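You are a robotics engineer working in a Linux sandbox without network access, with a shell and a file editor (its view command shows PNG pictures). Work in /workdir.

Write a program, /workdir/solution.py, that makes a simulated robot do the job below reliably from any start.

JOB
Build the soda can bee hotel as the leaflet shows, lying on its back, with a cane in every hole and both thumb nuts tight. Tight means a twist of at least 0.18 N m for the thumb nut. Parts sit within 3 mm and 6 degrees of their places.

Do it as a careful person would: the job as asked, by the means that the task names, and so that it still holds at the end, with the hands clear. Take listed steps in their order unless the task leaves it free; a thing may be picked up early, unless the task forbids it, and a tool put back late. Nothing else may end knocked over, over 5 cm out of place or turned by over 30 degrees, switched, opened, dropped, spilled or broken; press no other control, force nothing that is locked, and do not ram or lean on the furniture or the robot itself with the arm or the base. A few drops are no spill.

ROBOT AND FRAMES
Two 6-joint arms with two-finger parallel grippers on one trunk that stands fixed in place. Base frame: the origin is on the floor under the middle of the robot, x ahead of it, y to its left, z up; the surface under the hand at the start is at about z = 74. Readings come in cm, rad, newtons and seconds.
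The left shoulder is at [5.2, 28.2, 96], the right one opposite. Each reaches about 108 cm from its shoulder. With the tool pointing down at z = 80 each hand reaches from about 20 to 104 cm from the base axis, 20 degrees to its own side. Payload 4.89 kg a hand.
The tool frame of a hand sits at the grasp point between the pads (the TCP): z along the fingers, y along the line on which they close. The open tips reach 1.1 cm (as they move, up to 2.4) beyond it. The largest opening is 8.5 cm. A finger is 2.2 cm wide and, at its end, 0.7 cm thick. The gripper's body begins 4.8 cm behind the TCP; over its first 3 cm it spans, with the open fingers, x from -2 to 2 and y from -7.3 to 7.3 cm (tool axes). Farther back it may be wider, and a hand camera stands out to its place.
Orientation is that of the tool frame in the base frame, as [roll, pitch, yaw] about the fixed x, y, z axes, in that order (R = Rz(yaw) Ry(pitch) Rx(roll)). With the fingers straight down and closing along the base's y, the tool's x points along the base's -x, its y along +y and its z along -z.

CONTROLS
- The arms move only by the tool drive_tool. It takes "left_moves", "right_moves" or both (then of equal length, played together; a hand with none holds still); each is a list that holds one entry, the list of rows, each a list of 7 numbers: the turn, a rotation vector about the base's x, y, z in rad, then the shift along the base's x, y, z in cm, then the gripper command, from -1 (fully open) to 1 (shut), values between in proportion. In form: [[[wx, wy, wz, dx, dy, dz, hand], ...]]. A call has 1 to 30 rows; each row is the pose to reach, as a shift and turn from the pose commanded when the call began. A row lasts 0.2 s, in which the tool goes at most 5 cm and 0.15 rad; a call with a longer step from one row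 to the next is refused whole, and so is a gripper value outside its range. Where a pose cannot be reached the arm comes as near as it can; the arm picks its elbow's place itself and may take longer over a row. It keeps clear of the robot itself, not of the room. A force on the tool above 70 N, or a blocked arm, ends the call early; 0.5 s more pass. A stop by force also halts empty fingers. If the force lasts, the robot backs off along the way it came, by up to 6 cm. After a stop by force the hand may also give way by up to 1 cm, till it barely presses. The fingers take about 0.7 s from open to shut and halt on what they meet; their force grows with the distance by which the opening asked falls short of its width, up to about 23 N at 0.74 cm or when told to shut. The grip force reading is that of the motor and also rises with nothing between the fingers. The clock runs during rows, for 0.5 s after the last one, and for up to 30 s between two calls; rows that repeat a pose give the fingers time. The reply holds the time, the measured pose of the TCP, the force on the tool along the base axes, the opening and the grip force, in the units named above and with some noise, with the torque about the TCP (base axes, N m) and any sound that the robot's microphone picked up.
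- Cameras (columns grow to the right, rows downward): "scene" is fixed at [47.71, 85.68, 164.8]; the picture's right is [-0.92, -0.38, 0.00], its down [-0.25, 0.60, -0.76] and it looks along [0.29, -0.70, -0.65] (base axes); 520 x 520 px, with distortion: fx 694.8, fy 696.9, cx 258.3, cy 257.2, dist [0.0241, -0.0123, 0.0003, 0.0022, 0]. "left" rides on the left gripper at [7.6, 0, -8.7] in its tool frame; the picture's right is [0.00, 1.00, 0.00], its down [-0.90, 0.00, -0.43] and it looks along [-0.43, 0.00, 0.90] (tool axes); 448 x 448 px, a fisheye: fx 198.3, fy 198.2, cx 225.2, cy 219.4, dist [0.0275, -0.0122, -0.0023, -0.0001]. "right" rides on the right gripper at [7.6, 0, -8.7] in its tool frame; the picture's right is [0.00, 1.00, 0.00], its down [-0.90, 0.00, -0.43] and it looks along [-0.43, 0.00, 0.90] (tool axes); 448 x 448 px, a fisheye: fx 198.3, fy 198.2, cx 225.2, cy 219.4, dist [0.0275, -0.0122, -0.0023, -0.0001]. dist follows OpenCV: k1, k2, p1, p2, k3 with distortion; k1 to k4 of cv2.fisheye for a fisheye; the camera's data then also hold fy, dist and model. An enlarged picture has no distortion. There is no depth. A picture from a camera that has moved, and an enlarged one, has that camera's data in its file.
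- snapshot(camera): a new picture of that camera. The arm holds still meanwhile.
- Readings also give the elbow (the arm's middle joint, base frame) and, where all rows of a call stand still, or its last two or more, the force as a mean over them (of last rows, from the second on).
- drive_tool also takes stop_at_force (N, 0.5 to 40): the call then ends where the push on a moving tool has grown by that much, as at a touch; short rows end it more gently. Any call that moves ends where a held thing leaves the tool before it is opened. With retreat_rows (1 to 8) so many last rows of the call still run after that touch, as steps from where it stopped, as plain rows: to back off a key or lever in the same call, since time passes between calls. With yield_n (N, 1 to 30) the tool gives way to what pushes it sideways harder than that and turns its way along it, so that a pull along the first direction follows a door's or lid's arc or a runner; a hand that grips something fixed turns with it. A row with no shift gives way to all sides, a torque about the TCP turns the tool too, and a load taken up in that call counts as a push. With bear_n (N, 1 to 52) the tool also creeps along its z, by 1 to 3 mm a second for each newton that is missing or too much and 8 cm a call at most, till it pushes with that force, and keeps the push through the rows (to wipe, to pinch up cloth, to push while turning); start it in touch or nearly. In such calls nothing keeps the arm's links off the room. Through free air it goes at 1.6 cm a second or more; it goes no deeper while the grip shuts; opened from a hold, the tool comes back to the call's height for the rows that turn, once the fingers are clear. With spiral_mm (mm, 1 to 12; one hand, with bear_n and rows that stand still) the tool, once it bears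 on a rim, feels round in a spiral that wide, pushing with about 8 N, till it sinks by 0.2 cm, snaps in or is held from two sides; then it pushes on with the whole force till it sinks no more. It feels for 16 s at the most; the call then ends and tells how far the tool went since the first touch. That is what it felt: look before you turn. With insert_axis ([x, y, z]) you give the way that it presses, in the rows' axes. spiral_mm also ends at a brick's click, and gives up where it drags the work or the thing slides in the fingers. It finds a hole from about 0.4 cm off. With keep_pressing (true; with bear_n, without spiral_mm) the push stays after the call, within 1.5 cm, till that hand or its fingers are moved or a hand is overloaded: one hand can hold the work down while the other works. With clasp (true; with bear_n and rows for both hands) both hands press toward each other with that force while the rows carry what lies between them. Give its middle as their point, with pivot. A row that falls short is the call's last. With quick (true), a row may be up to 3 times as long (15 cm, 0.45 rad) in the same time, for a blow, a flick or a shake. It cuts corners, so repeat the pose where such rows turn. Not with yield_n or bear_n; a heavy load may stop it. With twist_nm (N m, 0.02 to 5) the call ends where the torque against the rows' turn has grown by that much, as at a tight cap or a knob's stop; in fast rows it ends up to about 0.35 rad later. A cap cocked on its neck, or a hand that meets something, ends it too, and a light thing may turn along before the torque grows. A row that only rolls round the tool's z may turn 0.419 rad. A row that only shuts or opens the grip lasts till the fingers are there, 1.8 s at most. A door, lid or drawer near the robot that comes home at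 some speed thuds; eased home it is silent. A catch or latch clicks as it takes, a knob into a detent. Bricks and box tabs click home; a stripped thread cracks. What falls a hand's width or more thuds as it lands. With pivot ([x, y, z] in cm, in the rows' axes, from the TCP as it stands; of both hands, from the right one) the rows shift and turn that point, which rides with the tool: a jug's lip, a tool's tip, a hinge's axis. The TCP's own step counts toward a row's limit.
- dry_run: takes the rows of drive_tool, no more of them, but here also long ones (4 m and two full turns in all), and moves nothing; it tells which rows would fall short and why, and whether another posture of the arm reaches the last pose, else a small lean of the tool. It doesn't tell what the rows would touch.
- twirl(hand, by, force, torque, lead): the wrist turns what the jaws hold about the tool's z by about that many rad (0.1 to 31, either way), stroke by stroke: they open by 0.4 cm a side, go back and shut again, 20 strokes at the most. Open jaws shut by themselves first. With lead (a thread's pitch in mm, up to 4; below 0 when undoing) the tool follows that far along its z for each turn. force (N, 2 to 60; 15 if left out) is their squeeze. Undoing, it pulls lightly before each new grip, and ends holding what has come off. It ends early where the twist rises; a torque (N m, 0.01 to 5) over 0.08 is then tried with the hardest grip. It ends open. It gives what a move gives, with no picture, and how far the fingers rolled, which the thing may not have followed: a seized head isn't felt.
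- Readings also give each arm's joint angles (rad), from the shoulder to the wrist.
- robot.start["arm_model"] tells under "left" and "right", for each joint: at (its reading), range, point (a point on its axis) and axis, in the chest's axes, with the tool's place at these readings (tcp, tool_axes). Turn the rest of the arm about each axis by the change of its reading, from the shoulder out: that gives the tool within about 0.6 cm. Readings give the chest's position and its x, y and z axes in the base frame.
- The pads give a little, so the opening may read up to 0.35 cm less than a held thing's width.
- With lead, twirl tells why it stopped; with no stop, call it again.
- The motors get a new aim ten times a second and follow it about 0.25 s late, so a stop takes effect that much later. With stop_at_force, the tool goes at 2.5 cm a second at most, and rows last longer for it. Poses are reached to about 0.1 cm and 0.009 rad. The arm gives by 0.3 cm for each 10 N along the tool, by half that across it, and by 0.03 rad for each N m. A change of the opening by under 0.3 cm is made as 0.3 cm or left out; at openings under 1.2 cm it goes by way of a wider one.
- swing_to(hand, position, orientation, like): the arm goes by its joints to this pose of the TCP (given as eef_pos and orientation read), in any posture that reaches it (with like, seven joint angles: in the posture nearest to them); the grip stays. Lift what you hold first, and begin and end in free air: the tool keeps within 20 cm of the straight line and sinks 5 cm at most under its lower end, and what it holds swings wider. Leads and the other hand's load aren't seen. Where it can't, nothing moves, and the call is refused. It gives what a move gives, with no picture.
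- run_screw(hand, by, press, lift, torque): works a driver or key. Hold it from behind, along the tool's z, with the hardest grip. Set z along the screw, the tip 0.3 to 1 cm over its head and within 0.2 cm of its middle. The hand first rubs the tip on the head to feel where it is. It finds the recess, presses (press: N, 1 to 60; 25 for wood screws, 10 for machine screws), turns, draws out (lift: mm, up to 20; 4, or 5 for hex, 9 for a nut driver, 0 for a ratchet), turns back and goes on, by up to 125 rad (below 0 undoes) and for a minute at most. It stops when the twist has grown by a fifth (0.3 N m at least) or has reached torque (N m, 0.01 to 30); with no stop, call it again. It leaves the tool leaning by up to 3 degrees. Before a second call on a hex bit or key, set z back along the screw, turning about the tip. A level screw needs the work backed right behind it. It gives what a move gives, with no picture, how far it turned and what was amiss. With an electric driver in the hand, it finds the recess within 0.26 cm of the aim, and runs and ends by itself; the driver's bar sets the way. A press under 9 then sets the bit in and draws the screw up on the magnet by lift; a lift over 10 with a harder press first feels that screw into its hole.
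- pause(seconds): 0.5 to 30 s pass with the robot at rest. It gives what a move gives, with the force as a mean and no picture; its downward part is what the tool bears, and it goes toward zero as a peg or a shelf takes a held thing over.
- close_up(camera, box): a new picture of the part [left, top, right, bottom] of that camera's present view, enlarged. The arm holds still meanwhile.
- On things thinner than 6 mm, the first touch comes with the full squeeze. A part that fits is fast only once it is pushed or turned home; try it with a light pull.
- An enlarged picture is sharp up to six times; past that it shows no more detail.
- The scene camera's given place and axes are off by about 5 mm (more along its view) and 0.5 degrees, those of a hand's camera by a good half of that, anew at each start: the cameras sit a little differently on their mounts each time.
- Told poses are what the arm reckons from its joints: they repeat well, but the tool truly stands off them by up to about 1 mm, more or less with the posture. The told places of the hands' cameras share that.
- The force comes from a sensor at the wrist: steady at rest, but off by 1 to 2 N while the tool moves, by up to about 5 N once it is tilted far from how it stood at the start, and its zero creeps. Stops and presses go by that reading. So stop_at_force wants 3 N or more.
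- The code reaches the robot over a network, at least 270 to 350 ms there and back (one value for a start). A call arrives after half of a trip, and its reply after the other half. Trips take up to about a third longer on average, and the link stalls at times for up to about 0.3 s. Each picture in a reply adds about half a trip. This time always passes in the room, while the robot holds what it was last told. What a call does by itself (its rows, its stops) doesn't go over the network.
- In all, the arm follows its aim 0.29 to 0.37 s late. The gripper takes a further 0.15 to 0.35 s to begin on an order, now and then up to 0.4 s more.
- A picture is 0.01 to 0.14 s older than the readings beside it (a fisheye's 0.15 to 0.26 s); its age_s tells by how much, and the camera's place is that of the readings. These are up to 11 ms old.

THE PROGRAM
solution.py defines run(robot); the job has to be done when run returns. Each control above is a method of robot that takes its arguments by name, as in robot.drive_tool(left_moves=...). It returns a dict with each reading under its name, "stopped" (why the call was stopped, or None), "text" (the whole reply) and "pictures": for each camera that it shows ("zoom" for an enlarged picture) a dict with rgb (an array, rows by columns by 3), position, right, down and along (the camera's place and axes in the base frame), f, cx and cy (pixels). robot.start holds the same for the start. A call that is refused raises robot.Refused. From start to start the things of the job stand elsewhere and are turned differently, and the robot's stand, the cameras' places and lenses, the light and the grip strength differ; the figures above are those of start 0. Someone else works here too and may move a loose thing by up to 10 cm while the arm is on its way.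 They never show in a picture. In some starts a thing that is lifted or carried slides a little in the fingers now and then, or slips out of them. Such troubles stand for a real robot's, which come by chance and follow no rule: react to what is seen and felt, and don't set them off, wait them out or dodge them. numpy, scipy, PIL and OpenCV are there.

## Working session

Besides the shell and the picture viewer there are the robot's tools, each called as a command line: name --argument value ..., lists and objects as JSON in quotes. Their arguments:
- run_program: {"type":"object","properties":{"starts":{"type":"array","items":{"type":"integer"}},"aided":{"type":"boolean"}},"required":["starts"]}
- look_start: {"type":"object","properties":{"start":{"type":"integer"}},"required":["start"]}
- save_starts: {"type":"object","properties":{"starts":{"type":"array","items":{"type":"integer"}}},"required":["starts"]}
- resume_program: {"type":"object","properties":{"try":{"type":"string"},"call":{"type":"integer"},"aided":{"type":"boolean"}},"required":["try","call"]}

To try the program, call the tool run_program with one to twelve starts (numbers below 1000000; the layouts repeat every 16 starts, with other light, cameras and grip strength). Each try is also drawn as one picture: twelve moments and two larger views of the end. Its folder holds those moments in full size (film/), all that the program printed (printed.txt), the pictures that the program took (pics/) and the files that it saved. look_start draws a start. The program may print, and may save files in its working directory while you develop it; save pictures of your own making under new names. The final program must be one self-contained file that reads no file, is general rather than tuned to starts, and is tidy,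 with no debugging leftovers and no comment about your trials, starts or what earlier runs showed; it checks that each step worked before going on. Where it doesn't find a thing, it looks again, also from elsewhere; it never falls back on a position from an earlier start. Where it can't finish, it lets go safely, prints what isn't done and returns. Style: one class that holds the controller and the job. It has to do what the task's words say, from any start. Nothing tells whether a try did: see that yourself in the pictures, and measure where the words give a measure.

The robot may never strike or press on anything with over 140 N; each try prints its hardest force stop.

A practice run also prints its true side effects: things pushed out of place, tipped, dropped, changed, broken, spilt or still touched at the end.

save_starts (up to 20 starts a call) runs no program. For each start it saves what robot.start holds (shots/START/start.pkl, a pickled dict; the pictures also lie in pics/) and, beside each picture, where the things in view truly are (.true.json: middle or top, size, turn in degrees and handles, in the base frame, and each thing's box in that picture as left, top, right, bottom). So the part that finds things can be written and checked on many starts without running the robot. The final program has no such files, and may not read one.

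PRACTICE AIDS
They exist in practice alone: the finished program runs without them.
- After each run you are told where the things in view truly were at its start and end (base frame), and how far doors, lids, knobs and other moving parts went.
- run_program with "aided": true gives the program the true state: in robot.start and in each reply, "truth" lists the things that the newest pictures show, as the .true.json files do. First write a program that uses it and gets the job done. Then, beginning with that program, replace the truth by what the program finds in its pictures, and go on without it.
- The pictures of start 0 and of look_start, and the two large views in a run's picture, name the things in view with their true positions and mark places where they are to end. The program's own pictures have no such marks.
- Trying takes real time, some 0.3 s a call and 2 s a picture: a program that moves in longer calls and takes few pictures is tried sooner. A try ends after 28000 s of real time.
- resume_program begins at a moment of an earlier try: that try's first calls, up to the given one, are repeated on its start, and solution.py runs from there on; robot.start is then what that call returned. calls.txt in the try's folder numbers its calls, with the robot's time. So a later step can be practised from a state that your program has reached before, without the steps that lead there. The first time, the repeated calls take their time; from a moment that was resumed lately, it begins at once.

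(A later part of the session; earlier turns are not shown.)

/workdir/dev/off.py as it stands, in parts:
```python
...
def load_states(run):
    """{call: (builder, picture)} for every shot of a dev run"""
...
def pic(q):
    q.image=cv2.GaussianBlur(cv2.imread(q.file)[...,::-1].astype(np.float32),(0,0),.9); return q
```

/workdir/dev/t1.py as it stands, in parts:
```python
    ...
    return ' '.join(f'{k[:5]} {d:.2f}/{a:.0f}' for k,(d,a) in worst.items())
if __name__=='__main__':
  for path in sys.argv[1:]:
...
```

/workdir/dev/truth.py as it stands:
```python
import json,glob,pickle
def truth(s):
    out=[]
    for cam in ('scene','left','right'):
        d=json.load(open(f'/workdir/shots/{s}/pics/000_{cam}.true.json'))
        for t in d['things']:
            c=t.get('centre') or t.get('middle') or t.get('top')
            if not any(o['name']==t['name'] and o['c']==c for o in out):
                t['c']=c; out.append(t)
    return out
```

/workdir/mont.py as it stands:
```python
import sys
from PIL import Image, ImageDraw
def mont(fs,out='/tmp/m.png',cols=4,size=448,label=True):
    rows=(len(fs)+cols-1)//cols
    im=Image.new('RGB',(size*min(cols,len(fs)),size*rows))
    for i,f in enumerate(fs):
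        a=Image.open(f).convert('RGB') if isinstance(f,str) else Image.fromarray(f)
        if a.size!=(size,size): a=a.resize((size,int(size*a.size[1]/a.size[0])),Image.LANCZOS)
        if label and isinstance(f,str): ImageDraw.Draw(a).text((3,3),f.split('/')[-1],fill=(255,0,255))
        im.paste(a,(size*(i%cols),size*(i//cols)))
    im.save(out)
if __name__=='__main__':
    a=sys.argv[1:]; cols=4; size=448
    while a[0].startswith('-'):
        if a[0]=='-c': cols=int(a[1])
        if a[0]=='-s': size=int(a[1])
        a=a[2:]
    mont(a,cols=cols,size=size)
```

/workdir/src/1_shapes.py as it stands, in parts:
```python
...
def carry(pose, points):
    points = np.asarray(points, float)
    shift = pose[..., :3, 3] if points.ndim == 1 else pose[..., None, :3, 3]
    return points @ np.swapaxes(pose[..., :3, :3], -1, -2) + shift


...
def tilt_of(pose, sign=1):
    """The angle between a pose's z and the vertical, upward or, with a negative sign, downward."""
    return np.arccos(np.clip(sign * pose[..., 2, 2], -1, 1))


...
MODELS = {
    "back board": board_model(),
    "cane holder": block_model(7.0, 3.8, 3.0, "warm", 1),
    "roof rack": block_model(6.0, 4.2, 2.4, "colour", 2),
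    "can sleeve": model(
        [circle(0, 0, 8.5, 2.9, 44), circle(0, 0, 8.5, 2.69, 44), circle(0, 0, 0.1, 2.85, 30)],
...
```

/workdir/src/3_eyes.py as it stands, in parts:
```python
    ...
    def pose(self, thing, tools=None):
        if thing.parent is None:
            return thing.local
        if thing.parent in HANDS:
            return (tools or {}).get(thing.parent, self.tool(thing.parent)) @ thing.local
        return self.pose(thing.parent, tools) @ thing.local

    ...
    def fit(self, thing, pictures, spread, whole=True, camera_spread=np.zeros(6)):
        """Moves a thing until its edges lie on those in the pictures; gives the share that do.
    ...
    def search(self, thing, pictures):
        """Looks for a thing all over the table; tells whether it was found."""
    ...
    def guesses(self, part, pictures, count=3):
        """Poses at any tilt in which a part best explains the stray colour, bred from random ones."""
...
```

```bash
cd /workdir && cat dev/hook.py && cat dev/inject.py && cat dev/t_stray.py && cat dev/off.py && cat dev/rec.sh dev.sh mk.sh
```

```text
# ---- development hook (not part of the final program)
import pickle, time, traceback, os, faulthandler
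_RESUME=None; _FATAL=[]; _T0=time.time(); _DOG=open('watchdog.txt','w')
_NAME={'back board':'back board','can sleeve':'lined can sleeve','face plate':'drilled face plate','thumb nut':'thumb nut','roof rack':'board holder','cane holder':'cane holder','cane':'bamboo cane','roof board':'roof board'}
_LOG=open('log.txt','w'); _B=BeeHotelBuilder; _S=SimpleNamespace(depth=0,calls=0,pics=0,quiet=0)
def _f(v,n=2): return '['+' '.join(f'{x:.{n}f}' for x in np.ravel(v))+']'
def _log(b,*a):
    print(f"{b.reading.get('time',0):6.1f} c{_S.calls:<4}"+' '*_S.depth,*a,file=_LOG,flush=True)
def _true(b,t):
    T=[o for o in b.reading.get('truth') or [] if o['name']==_NAME.get(t.kind)]
    if not T: return ''
    c=carry(b.pose(t),(0,4,6.17) if t.kind=='back board' else (0,0,MODELS[t.kind].points[:,2].max()/2))
    o=min(T,key=lambda o:norm(np.array(o['centre'])-c))
    return f"err{_f(c-o['centre'])} tilt{o['tilt']}"
def _wrap(name,before=None,after=None):
    f=getattr(_B,name)
    def g(b,*a,**k):
        if before: _log(b,name,before(b,*a,**k)); _S.depth+=1
        try: r=f(b,*a,**k)
        except RuntimeError as e:
            if not hasattr(e,'seen'): e.seen=1; _log(b,'!! TROUBLE',name,e); print('TROUBLE',_S.calls,e)
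            if any(w in str(e) for w in _FATAL): raise ValueError(str(e))
            raise
        finally: _S.depth-=bool(before)
        if after:
            m=after(b,r,*a,**k)
            if m: _log(b,name,m)
        return r
    setattr(_B,name,g)
def _fit(b,thing,pictures,spread,*a,_fit=_B.fit,**k):
    old=b.pose(thing); r=_fit(b,thing,pictures,spread,*a,**k); new=b.pose(thing); m=MODELS[thing.kind].middle
    if not _S.quiet: _log(b,'fit',thing.kind,'held' if thing.parent in HANDS else '',f'{r:.2f} d{_f(carry(new,m)-carry(old,m))} r{_f(np.degrees(rotvec(new[:3,:3]@old[:3,:3].T)),1)}',_true(b,thing),'p',*[p.n for p in pictures][:3])
    return r
_B.fit=_fit
def _shoot(b,*a,_shoot=_B.shoot,**k):
    p=_shoot(b,*a,**k); p.n=_S.calls-1
    q=SimpleNamespace(**{k:v for k,v in p.__dict__.items() if k!='image'})
    with open('states.pkl','ab') as f: pickle.dump((p.n,q,b.things,b.camera_fix,{k:v for k,v in b.reading.items() if k not in('pictures','text','arm_model')}),f)
    return p
_B.shoot=_shoot
def _st(b,h): return f"{h[0]} at{_f(b.reading[h+'_eef_pos'])} F{_f(b.reading[h+'_wrist_force'],1)} Mz{b.reading[h+'_moment'][2]:.2f} gap{b.gap(h):.2f} q6 {b.reading[h+'_joint angles'][6]:.2f}"
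def _mv(b,r,h,*w,**k):
    e=(b.tool(h)-w[-1])[:3,3]; a=np.degrees(norm(rotvec(b.tool(h)[:3,:3]@w[-1][:3,:3].T)))
    if r or 'stop_at_force' in k or norm(e)>.2 or a>.9: return f"{_st(b,h)} off{_f(e)} {a:.1f}deg {str(r or '')[:50]}"
_wrap('move',after=_mv)
_wrap('roll',after=lambda b,r,h,angle,*a,**k:f"{angle:.2f} {_st(b,h)} {str(r or '')[:40]}")
_wrap('jaws',after=lambda b,r,h,g:f"{g:.1f} {_st(b,h)} f{b.reading[h+'_finger_force']}")
_wrap('plan',after=lambda b,r,p,s:f"{p.kind} {r.hand} cost {r.cost:.1f} lean {-np.degrees(np.arcsin(r.grasp[2,0])):.0f} at{_f(r.grasp[:3,3],1)} flip {r.flip[2,2]<0} toolz{_f((b.pose(p)@r.flip@r.grasp)[:3,2])}")
_wrap('calibrate',after=lambda b,r,h:f"{h} {r} {_f(b.camera_fix[h][:3,3])} {_f(np.degrees(rotvec(b.camera_fix[h][:3,:3])))}")
_wrap('board_goal',after=lambda b,r,st:f"{_f((r-b.board.local)[:2,3],1)} {np.degrees(wrap(yaw_of(r)-yaw_of(b.board.local))):.0f} strain {b.strain(st[0],b.board.local):.1f}->{b.strain(st[0],r):.1f}")
_wrap('call',after=lambda b,r,n,**k:n=='twirl' and f"twirl {_st(b,k['hand'])} {r['stopped']} {[l for l in r['text'].splitlines() if not l.startswith(('left','right_','chest','time','right joints'))]}")
_wrap('spin',after=lambda b,r,h,a:f"{a:.1f} {_st(b,h)} {b.reading['stopped'] or ''}")
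_wrap('misfit',after=lambda b,r,s,*a:f"{s.kind} {r:.2f}")
_wrap('fit_part',before=lambda b,s,*a:'== '+s.kind)
_wrap('find_again',after=lambda b,r,s,p:f'{r} {s.part.parent and s.part.parent.kind} at{_f(carry(b.pose(s.part),MODELS[s.kind].middle),1)} axis{_f(b.pose(s.part)[:3,2])} {_true(b,s.part)}')
_wrap('ease_roof',after=lambda b,r,h,s:f'{_st(b,h)} sunk {r:.2f} height {b.height_over_seat(s):.2f} {b.reading["stopped"]}')
_wrap('tighten',after=lambda b,r,h,p,s:f'push {p:.1f} torque {r[0]:.2f} slid {r[1]}')
for _n in ('inspect','recover','take','set_in','screw','slide_board','survey','locate'): _wrap(_n,before=lambda b,*a,**k:'')
def _search(b,thing,*a,_search=_B.search,**k):
    _S.quiet=1; r=_search(b,thing,*a,**k); _S.quiet=0; _log(b,'search',thing.kind,r,_f(thing.local[:3,3],1),_true(b,thing)); return r
_B.search=_search
class _Robot:
    def __init__(s,r): s._r=r; s.start=r.start; s.Refused=r.Refused; s.b=None
    def __getattr__(s,n):
        f=getattr(s._r,n)
        def g(**k):
            if _S.calls>2500 or time.time()-_T0>3600: raise SystemExit('too long')
            faulthandler.dump_traceback_later(600,exit=True,file=_DOG); _S.calls+=1; r=f(**k); faulthandler.dump_traceback_later(150,exit=True,file=_DOG)
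            if 'truth' in r: s.b.reading['truth']=r['truth']
            return r
        return g
def _dump(b,name,**more):
    d={k:v for k,v in b.__dict__.items() if k not in('robot','find_parts','list_steps')}
    pickle.dump(dict(state=d,calls=_S.calls,**more),open(name,'wb'))
def _map(b,pics,_map=_B.map_bench):
    _map(b,pics); _dump(b,'survey.pkl',pics=[SimpleNamespace(**{**{k:v for k,v in p.__dict__.items() if k!='clear'},'image':np.round(p.image*4).astype(np.uint16),'colours':None,'ridges':None}) for p in pics])
_B.map_bench=_map
def _room(b,steps,_room=_B.make_room):
    _dump(b,f'at{_S.calls}.pkl'); _room(b,steps)
_B.make_room=_room
_SKIP={}
def _do(b,s,_do=_B.do_step):
    if not s.done: _do(b,s)
_B.do_step=_do
def _list(b,_list=_B.list_steps):
    _list(b); skip=_SKIP.get(tuple(b.robot.start['left_eef_pos']),_SKIP.get(None,()))
    b.steps=[s for s in b.steps if s.kind not in skip]
_B.list_steps=_list
def run(robot):
    r=_Robot(robot); t0=time.process_time()
    if _RESUME:
        d=pickle.load(open(_RESUME,'rb')); b=r.b=_B.__new__(_B); b.__dict__.update(d['state']); b.robot=r; b.find_parts=b.list_steps=lambda:None; _S.calls=d['calls']; _dump(b,'at0.pkl')
    else: b=r.b=_B(r)
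    try: b.build()
    except Exception: print(traceback.format_exc().splitlines()[-1]); open('error.txt','w').write(traceback.format_exc())
    faulthandler.cancel_dump_traceback_later(); print('done',sum(s.done for s in b.steps),'cpu',round(time.process_time()-t0))

# ---- drop injection (development only): _PLAN = [(kind, index, drops), ...]
_I=SimpleNamespace(left=None,drops=0,rng=None)
def _list2(b,_list=_B.list_steps):
    _list(b); out=[]
    seed=int(abs(sum(b.robot.start['left_eef_pos'])*1000+b.things[0].local[0,3]*1e4)); _I.rng=np.random.default_rng(seed)
    for kind,i,drops in _PLAN(_I.rng):
        s=[s for s in b.steps if s.kind==kind][i]; s.drops=drops; out.append(s)
    b.steps=out
_B.list_steps=_list2
def _pick(b,s,_pick=_B.pick_up):
    _I.rng=_I.rng or np.random.default_rng(_S.calls)
    _I.left=None
    if getattr(s,'drops',0)>0: s.drops-=1; _I.left=int(_I.rng.integers(4,24))
    _pick(b,s)
_B.pick_up=_pick
def _drive(b,hand,rows,_drive=_B.drive,**o):
    part=b.load(hand)
    if _I.left is None or not part: return _drive(b,hand,rows,**o)
    if _I.left>=len(rows) and not o: _I.left-=len(rows); return _drive(b,hand,rows,**o)
    k=0 if o else _I.left; _I.left=None; way=HANDLING[part.kind]
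    rows=[np.zeros(6)]*4 if o else (list(rows)+[rows[-1]]*4)[:k+4]
    b.call('drive_tool',**{hand+'_moves':[[[*map(float,r),b.grip[hand] if i<k else 1-(way.width+.7)/4.25] for i,r in enumerate(rows)]]})
    _log(b,'DROP',part.kind,_f(b.tool(hand)[:3,3],1)); b.call('pause',seconds=.8); _drive(b,hand,[np.zeros(6)]*2)
    return 'held thing left'
_B.drive=_drive
def _do2(b,s,_do=_B.do_step):
    n=[0]; rec=b.recover
    def once(step):
        n[0]+=1
        if n[0]>_TRIES: raise ValueError('given up')
        rec(step)
    b.recover=once; dump=globals()['_dump']
    def d(b,name,**m):
        r=b.__dict__.pop('recover'); dump(b,name,**m); b.recover=r
    globals()['_dump']=d
    try: _do(b,s); _log(b,'RESULT',s.kind,'ok',n[0])
    except (RuntimeError,ValueError) as e:
        if isinstance(e,ValueError) and 'given up' not in str(e): raise
        _log(b,'RESULT',s.kind,'FAILED',n[0]); b.let_go(); s.done=True
    finally: del b.recover; globals()['_dump']=dump
_B.do_step=_do2
_TRIES=2
exec(open('/workdir/dev/off.py').read())
def desc(b,t):
    p=b.pose(t); return f"{np.round(carry(p,MODELS[t.kind].middle),1)} tilt {np.degrees(tilt_of(p)):.0f}"
ims=[]
for run,ks,kind in (('023_start38',[431,432,434,435,438,439,441,442],'cane'),('023_start27',[99,100,102,103,106,107,109,110],'face plate'),('022_start27',[452,453,455,456,459,460,462,463],'roof board'),('022_start28',[691,692,694,695,698,699,701,702],'roof board')):
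    st=load_states('/workdir/runs/'+run); P=[pic(st[k][1]) for k in ks if k in st]; b=st[ks[-1]][0]
    T=[o for o in b.reading['truth'] if o['tilt']>5][0]; print(run,len(P),T['centre'],T['tilt'])
    parts=[t for t in b.things if t.kind==kind]
    part=next((t for t in parts if t.parent is None),parts[-1]); part.parent=None; part.local=NOWHERE
    t0=time.time(); G=b.guesses(part,P); print(' time',round(time.time()-t0,1)); best=(0,)
    for part.local in G:
        d=desc(b,part); t0=time.time(); s=b.fit(part,P,np.repeat([.3,.3/MODELS[kind].radius],3)); print('  ',d,'->',desc(b,part),round(s,2),round(time.time()-t0,1))
        if s>best[0]: best=(s,part.local)
    part.local=best[1]
    for p in sorted(P,key=lambda p:-len(b.visible_edges(part,p,False)))[:3]: ims.append(overlay(b,p,[part]))
    step=[s for s in b.steps if s.kind==kind][-1]; on=b.things[step.on.number]
    b.level(part); t0=time.time(); pl=b.plan(part,b.pose(on)@step.seat); g=part.local@pl.flip@pl.grasp
    print('  plan',pl.hand,round(pl.cost,1),'lean',np.round(-np.arcsin(pl.grasp[2,0]),2),'at',np.round(pl.grasp[:3,3],1),'tool z',np.round(g[:3,2],2),round(time.time()-t0,1))
mont.mont(ims,cols=4,size=448)
"""offline helpers: load src and a saved survey"""
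import glob,pickle,sys,time
sys.path.insert(0,'/workdir'); sys.path.insert(0,'/workdir/dev')
exec(''.join(open(f).read() for f in sorted(glob.glob('/workdir/src/*.py'))))
from truth import truth
import mont
def _fixb(b):
    if b.bench is not None and b.bench.shape[1]==2: b.bench=ConvexHull(b.bench).equations
def load_survey(path):
    d=pickle.load(open(path,'rb'))
    b=BeeHotelBuilder.__new__(BeeHotelBuilder); b.__dict__.update(d['state']); _fixb(b)
    for p in d['pics']: p.image=p.image.astype(np.float32)/4
    return b,d['pics']
def overlay(b,p,things=None,scale=1):
    im=cv2.resize(p.image.clip(0,255).astype(np.uint8),None,fx=scale,fy=scale,interpolation=cv2.INTER_CUBIC)
    for t in things or b.things:
        e=b.visible_edges(t,p,False)
        px=b.pixels(p,carry(inv(b.camera(p))@b.pose(t,{p.hand:p.tool}),e[:,:3]))
        for u,v in (px+.5)*scale-.5:
            im[int(round(v)),int(round(u))]=(0,0,255)
    return im
def load_states(run):
    """{call: (builder, picture)} for every shot of a dev run"""
    from PIL import Image
    import os
    out={}; f=open(run+'/states.pkl','rb'); base=pickle.load(open(run+'/'+sorted(x for x in os.listdir(run) if x.startswith('at'))[0],'rb'))['state']
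    files=sorted(glob.glob(run+'/pics/*_zoom.png'),key=lambda p:int(p.split('/')[-1].split('_')[0])); k=0
    for fn in files:
        try: n,q,things,fix,reading=pickle.load(f)
        except EOFError: break
        b=BeeHotelBuilder.__new__(BeeHotelBuilder); b.__dict__.update(base); b.things,b.camera_fix,b.reading=things,fix,reading; b.board=things[0]; _fixb(b)
        q.file=fn; out[n]=(b,q)
    return out
def pic(q):
    q.image=cv2.GaussianBlur(cv2.imread(q.file)[...,::-1].astype(np.float32),(0,0),.9); return q
#!/bin/bash
# rec.sh run-prefix : condensed recovery log
for r in /workdir/runs/$1*; do echo "== $(basename $r)"; grep -E "DROP|RESULT|TROUBLE|find_again|plan .* flip" $r/log.txt | awk '/DROP/{on=1} on{print} /RESULT/{on=0}' | sed -E 's/^ *[0-9.]+ //; s/ +/ /g' | cut -c1-${2:-140}; done
#!/bin/bash
# dev.sh [at-file]  -> solution.py with hook (optionally resuming)
cd /workdir; ./mk.sh src/*.py dev/hook.py; [ -n "$1" ] && echo "_RESUME='/workdir/$1'" >> solution.py; python3 -m py_compile solution.py
#!/bin/bash
cat "$@" > /workdir/solution.py
```

```bash
cd /workdir && dev/rec.sh 024 | head -150; ls runs/024_start0 | head; ls runs/024_start0/*.pkl | head
```

```text
== 024_start0
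c99 DROP cane [82.2 10.2 99.2]
c103 !! TROUBLE set_in the cane has slipped out
c123 find_again True None at[92.5 27.0 74.7] axis[-0.88 0.48 0.01] err[-0.08 -0.09 -0.03] tilt90
c123 plan cane left cost 17.7 lean 34 at[-1.8 0.0 10.1] flip False toolz[0.72 -0.39 -0.57]
c150 RESULT cane ok 1
c161 DROP cane [79.5 16.8 99.4]
c165 !! TROUBLE set_in the cane has slipped out
c199 find_again False None at[0.0 0.0 -68.8] axis[0.00 0.00 1.00] err[-76.00 -18.30 -148.50] tilt0
c219 find_again True None at[78.3 20.6 82.2] axis[0.00 0.00 1.00] err[-0.12 -0.07 -0.03] tilt0
c219 plan cane left cost 1.2 lean 29 at[0.9 0.2 11.4] flip False toolz[0.38 -0.29 -0.88]
c240 RESULT cane ok 1
c252 DROP cane [81.5 2.2 99.3]
c256 !! TROUBLE set_in the cane has slipped out
c276 find_again True None at[65.7 -24.1 74.6] axis[-0.59 0.81 -0.01] err[-0.10 0.02 -0.06] tilt90
c276 plan cane right cost 2.4 lean 57 at[-2.2 0.0 9.7] flip False toolz[0.32 -0.44 -0.84]
c297 RESULT cane ok 1
== 024_start1
c155 DROP cane [80.9 2.4 99.2]
c159 !! TROUBLE set_in the cane has slipped out
c179 find_again True None at[69.6 6.6 74.7] axis[0.94 0.33 -0.00] err[-0.01 -0.06 -0.04] tilt90
c179 plan cane left cost 2.7 lean 57 at[-2.2 0.0 9.7] flip True toolz[0.51 0.18 -0.84]
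c202 RESULT cane ok 1
c213 DROP cane [79.7 7.2 99.5]
c217 !! TROUBLE set_in the cane has slipped out
c252 find_again False None at[0.0 0.0 -68.8] axis[0.00 0.00 1.00] err[-80.00 -14.50 -148.50] tilt0
c272 find_again False None at[0.0 0.0 -68.8] axis[0.00 0.00 1.00] err[-80.00 -14.50 -148.50] tilt0
c299 find_again False None at[0.0 0.0 -68.8] axis[0.00 0.00 1.00] err[-80.00 -14.50 -148.50] tilt0
c299 !! TROUBLE recover cannot find the cane
c326 find_again False None at[0.0 0.0 -68.8] axis[0.00 0.00 1.00] err[-80.00 -14.50 -148.50] tilt0
c353 find_again False None at[0.0 0.0 -68.8] axis[0.00 0.00 1.00] err[-80.00 -14.50 -148.50] tilt0
c387 find_again False None at[0.0 0.0 -68.8] axis[0.00 0.00 1.00] err[-80.00 -14.50 -148.50] tilt0
c387 !! TROUBLE recover cannot find the cane
c387 RESULT cane FAILED 3
c399 DROP cane [81.4 4.8 99.4]
c403 !! TROUBLE set_in the cane has slipped out
== 024_start2
c133 DROP cane [83.6 8.7 99.3]
c137 !! TROUBLE set_in the cane has slipped out
c157 find_again True None at[76.6 14.0 74.7] axis[-0.93 -0.38 0.00] err[-0.00 -0.01 0.03] tilt90
c157 plan cane left cost 2.8 lean 57 at[-2.2 0.0 9.7] flip False toolz[0.50 0.20 -0.84]
c180 RESULT cane ok 1
c201 DROP cane [82.8 5.1 99.4]
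c205 !! TROUBLE set_in the cane has slipped out
c239 find_again False None at[0.0 0.0 -68.8] axis[0.00 0.00 1.00] err[-89.60 -11.60 -143.40] tilt90
c258 find_again True None at[89.6 11.6 74.7] axis[0.97 0.24 -0.00] err[-0.06 0.03 0.12] tilt90
c258 plan cane left cost 30.0 lean 69 at[-2.2 0.0 7.4] flip True toolz[0.35 0.09 -0.93]
c262 !! TROUBLE take the cane is not where it was
c285 find_again True None at[89.6 11.6 74.7] axis[0.97 0.24 -0.01] err[-0.09 0.03 0.11] tilt90
c285 plan cane right cost 29.5 lean -46 at[-2.1 0.0 10.0] flip True toolz[0.67 0.16 -0.72]
c288 !! TROUBLE take the cane is not where it was
c288 RESULT cane FAILED 3
c302 DROP cane [84.2 18.7 99.3]
c306 !! TROUBLE set_in the cane has slipped out
c326 find_again True None at[84.8 19.2 79.7] axis[0.00 0.00 1.00] err[-0.01 0.04 -0.03] tilt0
c326 plan cane left cost 1.2 lean 23 at[-0.6 -0.4 11.4] flip False toolz[0.20 -0.34 -0.92]
c351 RESULT cane ok 1
== 024_start3
c106 DROP cane [79.1 0.9 99.2]
c110 !! TROUBLE set_in the cane has slipped out
c131 find_again True None at[89.6 -9.6 74.7] axis[-0.78 0.63 0.01] err[0.01 0.05 -0.03] tilt90
c131 plan cane right cost 3.9 lean 69 at[-2.2 0.0 5.4] flip False toolz[0.28 -0.22 -0.93]
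c201 !! TROUBLE set_in the cane does not go in
c266 !! TROUBLE set_in the cane does not go in
c266 RESULT cane FAILED 3
c283 DROP cane [79.2 4.7 99.3]
c287 !! TROUBLE set_in the cane has slipped out
== 024_start4
c126 DROP cane [80.4 -1.2 99.2]
c130 !! TROUBLE set_in the cane has slipped out
c150 find_again True None at[82.1 2.4 76.2] axis[-0.67 0.74 0.01] err[-0.03 -0.13 0.08] tilt90
c150 plan cane right cost 5.4 lean 69 at[-2.2 0.0 7.4] flip False toolz[0.24 -0.26 -0.93]
c176 RESULT cane ok 1
c190 DROP cane [80.3 -7.5 99.3]
c192 !! TROUBLE set_in the way to the cane's seat is blocked
c212 find_again True face plate at[81.1 -6.9 81.2] axis[0.00 -0.00 1.00] err[-0.09 -0.07 0.01] tilt0
c212 plan cane right cost 9.1 lean 29 at[0.9 -0.0 11.4] flip False toolz[-0.01 0.48 -0.88]
c225 RESULT cane ok 1
c250 DROP cane [80.2 -4.7 99.2]
c252 !! TROUBLE set_in the way to the cane's seat is blocked
c273 find_again True face plate at[80.4 -4.9 81.2] axis[-0.00 -0.00 1.00] err[0.02 -0.12 0.03] tilt3
c273 plan cane right cost 14.2 lean 6 at[0.0 -0.2 11.3] flip False toolz[0.10 0.03 -1.00]
c280 !! TROUBLE take the way to the cane is blocked
c302 find_again True face plate at[80.5 -5.0 81.2] axis[0.00 -0.00 1.00] err[0.05 -0.17 0.02] tilt3
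c302 plan cane right cost 14.2 lean 6 at[0.0 -0.2 11.3] flip False toolz[0.10 0.03 -1.00]
c309 !! TROUBLE take the way to the cane is blocked
c309 RESULT cane FAILED 3
== 024_start5
c106 DROP cane [83.0 19.3 99.2]
c110 !! TROUBLE set_in the cane has slipped out
c130 find_again True None at[83.5 23.0 79.8] axis[0.00 0.00 1.00] err[-0.09 -0.02 0.03] tilt0
c130 plan cane left cost 0.7 lean 6 at[-0.2 -0.1 11.3] flip False toolz[0.07 -0.08 -1.00]
c151 RESULT cane ok 1
c162 DROP cane [83.7 19.4 99.4]
c166 !! TROUBLE set_in the cane has slipped out
c201 find_again False None at[0.0 0.0 -68.8] axis[0.00 0.00 1.00] err[-71.90 -35.90 -69.50] tilt90
c236 find_again False None at[0.0 0.0 -68.8] axis[0.00 0.00 1.00] err[-71.90 -35.90 -69.50] tilt90
c270 find_again False None at[0.0 0.0 -68.8] axis[0.00 0.00 1.00] err[-71.90 -35.90 -69.50] tilt90
c270 !! TROUBLE recover cannot find the cane
c305 find_again False None at[0.0 0.0 -68.8] axis[0.00 0.00 1.00] err[-71.90 -35.90 -69.50] tilt90
c340 find_again False None at[0.0 0.0 -68.8] axis[0.00 0.00 1.00] err[-71.90 -35.90 -69.50] tilt90
c374 find_again False None at[0.0 0.0 -68.8] axis[0.00 0.00 1.00] err[-71.90 -35.90 -69.50] tilt90
c374 !! TROUBLE recover cannot find the cane
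c374 RESULT cane FAILED 3
c386 DROP cane [81.3 -4.1 99.5]
c390 !! TROUBLE set_in the cane has slipped out
at123.pkl
at150.pkl
at219.pkl
at240.pkl
at276.pkl
at39.pkl
at64.pkl
at88.pkl
calls.txt
film
runs/024_start0/at123.pkl
runs/024_start0/at150.pkl
runs/024_start0/at219.pkl
runs/024_start0/at240.pkl
runs/024_start0/at276.pkl
runs/024_start0/at39.pkl
runs/024_start0/at64.pkl
runs/024_start0/at88.pkl
runs/024_start0/states.pkl
runs/024_start0/survey.pkl
```

```bash
cd /workdir && cat > dev/t_lost.py <<'EOF'
"""offline test of guesses on every recovery survey of the given runs"""
exec(open('/workdir/dev/off.py').read())
import re
_NAME={'can sleeve':'lined can sleeve','face plate':'drilled face plate','thumb nut':'thumb nut','cane':'bamboo cane','roof board':'roof board'}
def desc(b,t):
    p=b.pose(t); return f"{np.round(carry(p,MODELS[t.kind].middle),1)} tilt {np.degrees(tilt_of(p)):.0f}"
def cases(run):
    L=open(run+'/log.txt').read().splitlines(); st=load_states(run); kind=None; rec=False
    for i,l in enumerate(L):
        m=re.search(r'fit_part == (.*)',l)
        if m: kind=m.group(1).strip(); first=True
        if re.search(r'c\d+ +survey',l) and kind and first:
            c=int(re.search(r'c(\d+)',l).group(1)); ks=[k for k in sorted(st) if k>=c][:8]; first=False
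            if len(ks)==8: yield kind,ks,st
def lost(b,kind):
    """true place of the part that no model accounts for"""
    T=[o for o in b.reading['truth'] if o['name']==_NAME[kind]]
    known=[carry(b.pose(t),MODELS[kind].middle) for t in b.things if t.kind==kind]
    return max(T,key=lambda o:min(norm(k-o['centre']) for k in known)) if T else None
def one(job):
    run,n=job; kind,ks,st=list(cases(run))[n]
    P=[pic(st[k][1]) for k in ks]; b=st[ks[-1]][0]
    parts=[t for t in b.things if t.kind==kind and t.parent is None and t.local[2,3]<0]
    if not parts: return f'{run} c{ks[0]} carried'
    part=parts[-1]; T=[]
    for k in ks:
        b.reading=st[k][0].reading; o=lost(b,kind)
        if o: T.append(o)
    known=[carry(b.pose(t),MODELS[kind].middle) for t in b.things if t.kind==kind]
    o=max(T,key=lambda o:min(norm(k-o['centre']) for k in known))
    t0=time.time(); G=b.guesses(part,P); out=[f"{run.split('/')[-1]} c{ks[0]} {kind} true {o['centre']} tilt {o['tilt']} ({time.time()-t0:.0f}s)"]
    for part.local in G:
        d=desc(b,part); s=b.fit(part,P,np.repeat([.3,.3/MODELS[kind].radius],3)); e=norm(carry(part.local,MODELS[kind].middle)-o['centre'])
        out.append(f"    {'*' if e<.7 else ' '} {d} -> {desc(b,part)} {s:.2f}")
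    return '\n'.join(out)
if __name__=='__main__':
    from multiprocessing import Pool
    jobs=[(r,n) for a in sys.argv[1:] for r in sorted(glob.glob('/workdir/runs/'+a+'*')) for n in range(len(list(cases(r))))]
    for s in Pool(4).imap(one,jobs): print(s,flush=True)
EOF
nproc; OMP_NUM_THREADS=1 timeout 550 python3 dev/t_lost.py 024
```

```text
2
024_start0 c105 cane true [92.6, 27.1, 74.7] tilt 90 (11s)
    * [91.9 27.  75. ] tilt 91 -> [92.5 27.  74.5] tilt 89 0.78
      [94.4  2.2 86. ] tilt 34 -> [94.3  1.7 86.1] tilt 34 0.58
      [95.4  1.1 85.4] tilt 43 -> [95.   1.2 85.4] tilt 45 0.57
024_start0 c167 cane true [78.4, 20.7, 82.2] tilt 0 (9s)
      [93.5  2.2 86.1] tilt 41 -> [93.2  2.  85.4] tilt 45 0.50
      [96.7  1.6 83.6] tilt 42 -> [96.2  1.4 82.9] tilt 49 0.68
      [95.   2.1 84.8] tilt 142 -> [94.6  2.1 84.6] tilt 136 0.55
024_start0 c257 cane true [65.8, -24.2, 74.7] tilt 90 (10s)
    * [ 65.6 -24.   74.8] tilt 90 -> [ 65.7 -24.1  74.7] tilt 88 0.88
      [ 65.  -20.9  78.7] tilt 25 -> [ 65.  -20.7  78.6] tilt 26 0.40
      [94.6  1.  85.9] tilt 46 -> [94.2  1.  85.6] tilt 50 0.61
024_start1 c87 face plate true [70.0, -7.7, 74.6] tilt 0 (7s)
    * [69.6 -7.6 75.3] tilt 168 -> [69.8 -7.7 75.2] tilt 169 0.71
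      [69.4 -7.2 77.5] tilt 158 -> [69.7 -7.2 76.3] tilt 159 0.48
      [69.3 -6.8 78.2] tilt 151 -> [69.7 -6.9 77.3] tilt 148 0.43
024_start1 c161 cane true [69.6, 6.6, 74.7] tilt 90 (9s)
    * [69.4  6.5 74.9] tilt 90 -> [69.5  6.5 74.8] tilt 91 0.88
      [ 77.5 -46.8  89.4] tilt 132 -> [ 77.5 -46.8  89.3] tilt 142 0.41
      [ 83.4 -51.6  82.6] tilt 55 -> [ 83.2 -52.2  82.9] tilt 58 0.42
024_start1 c219 cane true [79.4, 11.3, 82.2] tilt 0 (8s)
      [ 89.1 -54.4  78.1] tilt 47 -> [ 88.5 -54.8  78.1] tilt 50 0.33
      [ 82.3 -40.3  88.8] tilt 106 -> [ 82.2 -41.1  89.6] tilt 115 0.00
      [ 78.7 -45.5  89.5] tilt 44 -> [ 79.  -45.7  89.8] tilt 46 0.39
024_start1 c405 cane true [80.3, 12.9, 82.2] tilt 0 (6s)
    * [80.6 12.9 81.5] tilt 3 -> [80.6 12.7 82.3] tilt 4 0.71
      [ 81.9 -51.   83.7] tilt 131 -> [ 81.9 -50.9  83.4] tilt 142 0.47
      [ 83.6 -42.   87.5] tilt 77 -> [ 83.3 -42.3  87.7] tilt 69 0.35
024_start2 c50 can sleeve true [70.2, 22.8, 78.2] tilt 0 (9s)
      [69.9 21.8 78.2] tilt 134 -> [71.1 21.  77.4] tilt 140 0.30
      [97.7 -2.2 80.9] tilt 148 -> [97.1 -2.5 80.5] tilt 151 0.68
      [97.8 -1.6 81.3] tilt 41 -> [97.1 -0.9 81.1] tilt 45 0.58
024_start2 c139 cane true [76.6, 14.0, 74.7] tilt 90 (9s)
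    * [76.5 13.9 74.6] tilt 89 -> [76.7 14.  74.5] tilt 89 0.88
      [94.  -1.4 85.3] tilt 11 -> [94.1 -0.6 85.5] tilt 12 0.59
      [96.7 -2.7 82.5] tilt 27 -> [96.9 -3.3 82.5] tilt 24 0.61
024_start2 c207 cane true [89.6, 11.6, 74.6] tilt 90 (9s)
    * [89.6 11.6 74.7] tilt 92 -> [89.7 11.6 74.4] tilt 89 0.86
      [94.2 -1.  85.1] tilt 10 -> [94.6 -0.5 85.1] tilt 10 0.59
      [96.4  0.1 82.9] tilt 24 -> [96.9  0.2 82.9] tilt 26 0.68
024_start2 c267 cane true [89.6, 11.6, 74.6] tilt 90 (9s)
    * [89.5 11.7 74.7] tilt 91 -> [89.7 11.6 74.4] tilt 89 0.88
      [94.  -1.2 85.3] tilt 10 -> [94.4 -0.5 85. ] tilt 11 0.57
      [95.7 -2.1 83.5] tilt 18 -> [96.  -2.6 83.5] tilt 18 0.53
024_start2 c308 cane true [84.8, 19.2, 79.7] tilt 0 (8s)
      [93.6 -1.5 85.6] tilt 13 -> [93.8 -0.7 85.7] tilt 13 0.57
      [95.5 -0.7 83.9] tilt 12 -> [95.7 -0.  83.9] tilt 9 0.62
      [94.5 -1.  82.6] tilt 37 -> [95.3 -0.9 82.9] tilt 39 0.50
024_start3 c112 cane true [89.6, -9.7, 74.7] tilt 90 (7s)
    * [89.6 -9.9 74.9] tilt 95 -> [89.6 -9.8 74.7] tilt 95 0.86
      [94.9 -1.1 85.1] tilt 41 -> [94.4 -1.1 84.8] tilt 42 0.48
      [95.8 -2.7 85.4] tilt 135 -> [95.5 -2.2 85.1] tilt 131 0.67
/workdir/runs/024_start3 c203 carried
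024_start3 c289 cane true [89.7, -9.7, 74.6] tilt 90 (11s)
      [70.6 12.8 74.7] tilt 90 -> [70.7 12.8 74.6] tilt 89 0.92
    * [ 89.9 -10.2  74.8] tilt 86 -> [89.7 -9.8 74.6] tilt 86 0.87
      [95.8 -1.2 84.3] tilt 40 -> [95.3 -1.6 84.1] tilt 42 0.56
024_start4 c132 cane true [82.2, 2.5, 76.1] tilt 90 (8s)
    * [81.9  2.5 76.1] tilt 89 -> [82.2  2.4 76. ] tilt 89 0.85
      [95.3 -4.5 85.1] tilt 42 -> [95.2 -4.9 85. ] tilt 42 0.68
      [96.  -4.6 84.5] tilt 40 -> [95.9 -4.8 84.6] tilt 38 0.69
024_start4 c193 cane true [81.2, -6.8, 81.1] tilt 0 (10s)
      [95.2 -4.6 85.2] tilt 42 -> [95.2 -4.8 85.2] tilt 40 0.66
      [97.6 -4.5 82.8] tilt 39 -> [97.7 -4.4 82.5] tilt 38 0.69
      [97.3 -4.  82.6] tilt 142 -> [97.2 -4.1 82.1] tilt 139 0.73
024_start4 c254 cane true [80.4, -4.8, 81.1] tilt 3 (10s)
      [95.2 -4.7 85.3] tilt 43 -> [94.7 -4.9 84.7] tilt 40 0.35
      [95.6 -4.7 85. ] tilt 42 -> [95.5 -5.1 84.7] tilt 42 0.64
      [97.3 -5.3 83.4] tilt 48 -> [97.2 -5.4 83.2] tilt 47 0.62
024_start4 c283 cane true [80.4, -4.8, 81.1] tilt 3 (9s)
      [95.  -4.5 86.1] tilt 37 -> [94.4 -4.7 85.5] tilt 34 0.35
      [95.8 -4.6 85.3] tilt 37 -> [95.5 -4.6 84.8] tilt 33 0.46
      [96.4 -4.8 84.8] tilt 39 -> [95.9 -4.8 84.2] tilt 37 0.47
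024_start5 c112 cane true [83.6, 23.0, 79.7] tilt 0 (9s)
      [97.9 -6.  82.8] tilt 39 -> [97.8 -5.5 81.9] tilt 44 0.58
    * [83.8 23.2 81.2] tilt 3 -> [83.5 22.9 80. ] tilt 1 0.86
      [97.  -7.  82.8] tilt 149 -> [97.2 -6.9 82.9] tilt 147 0.62
024_start5 c168 cane true [71.9, 35.9, 0.7] tilt 90 (8s)
      [97.4 -9.  83. ] tilt 24 -> [96.8 -9.1 82.9] tilt 28 0.68
      [96.7 -7.5 82.5] tilt 36 -> [96.3 -7.2 82. ] tilt 45 0.50
      [98.  -6.1 82.6] tilt 141 -> [98.2 -5.8 82.5] tilt 142 0.69
024_start5 c392 cane true [71.9, 35.9, 0.7] tilt 90 (5s)
      [ 86.6 -13.2  77.6] tilt 123 -> [ 86.9 -13.4  77.3] tilt 125 0.76
      [97.3 -9.2 83.1] tilt 28 -> [97.5 -9.7 82.8] tilt 28 0.64
      [96.8 -7.7 82.2] tilt 143 -> [96.4 -7.9 81.7] tilt 137 0.69
```

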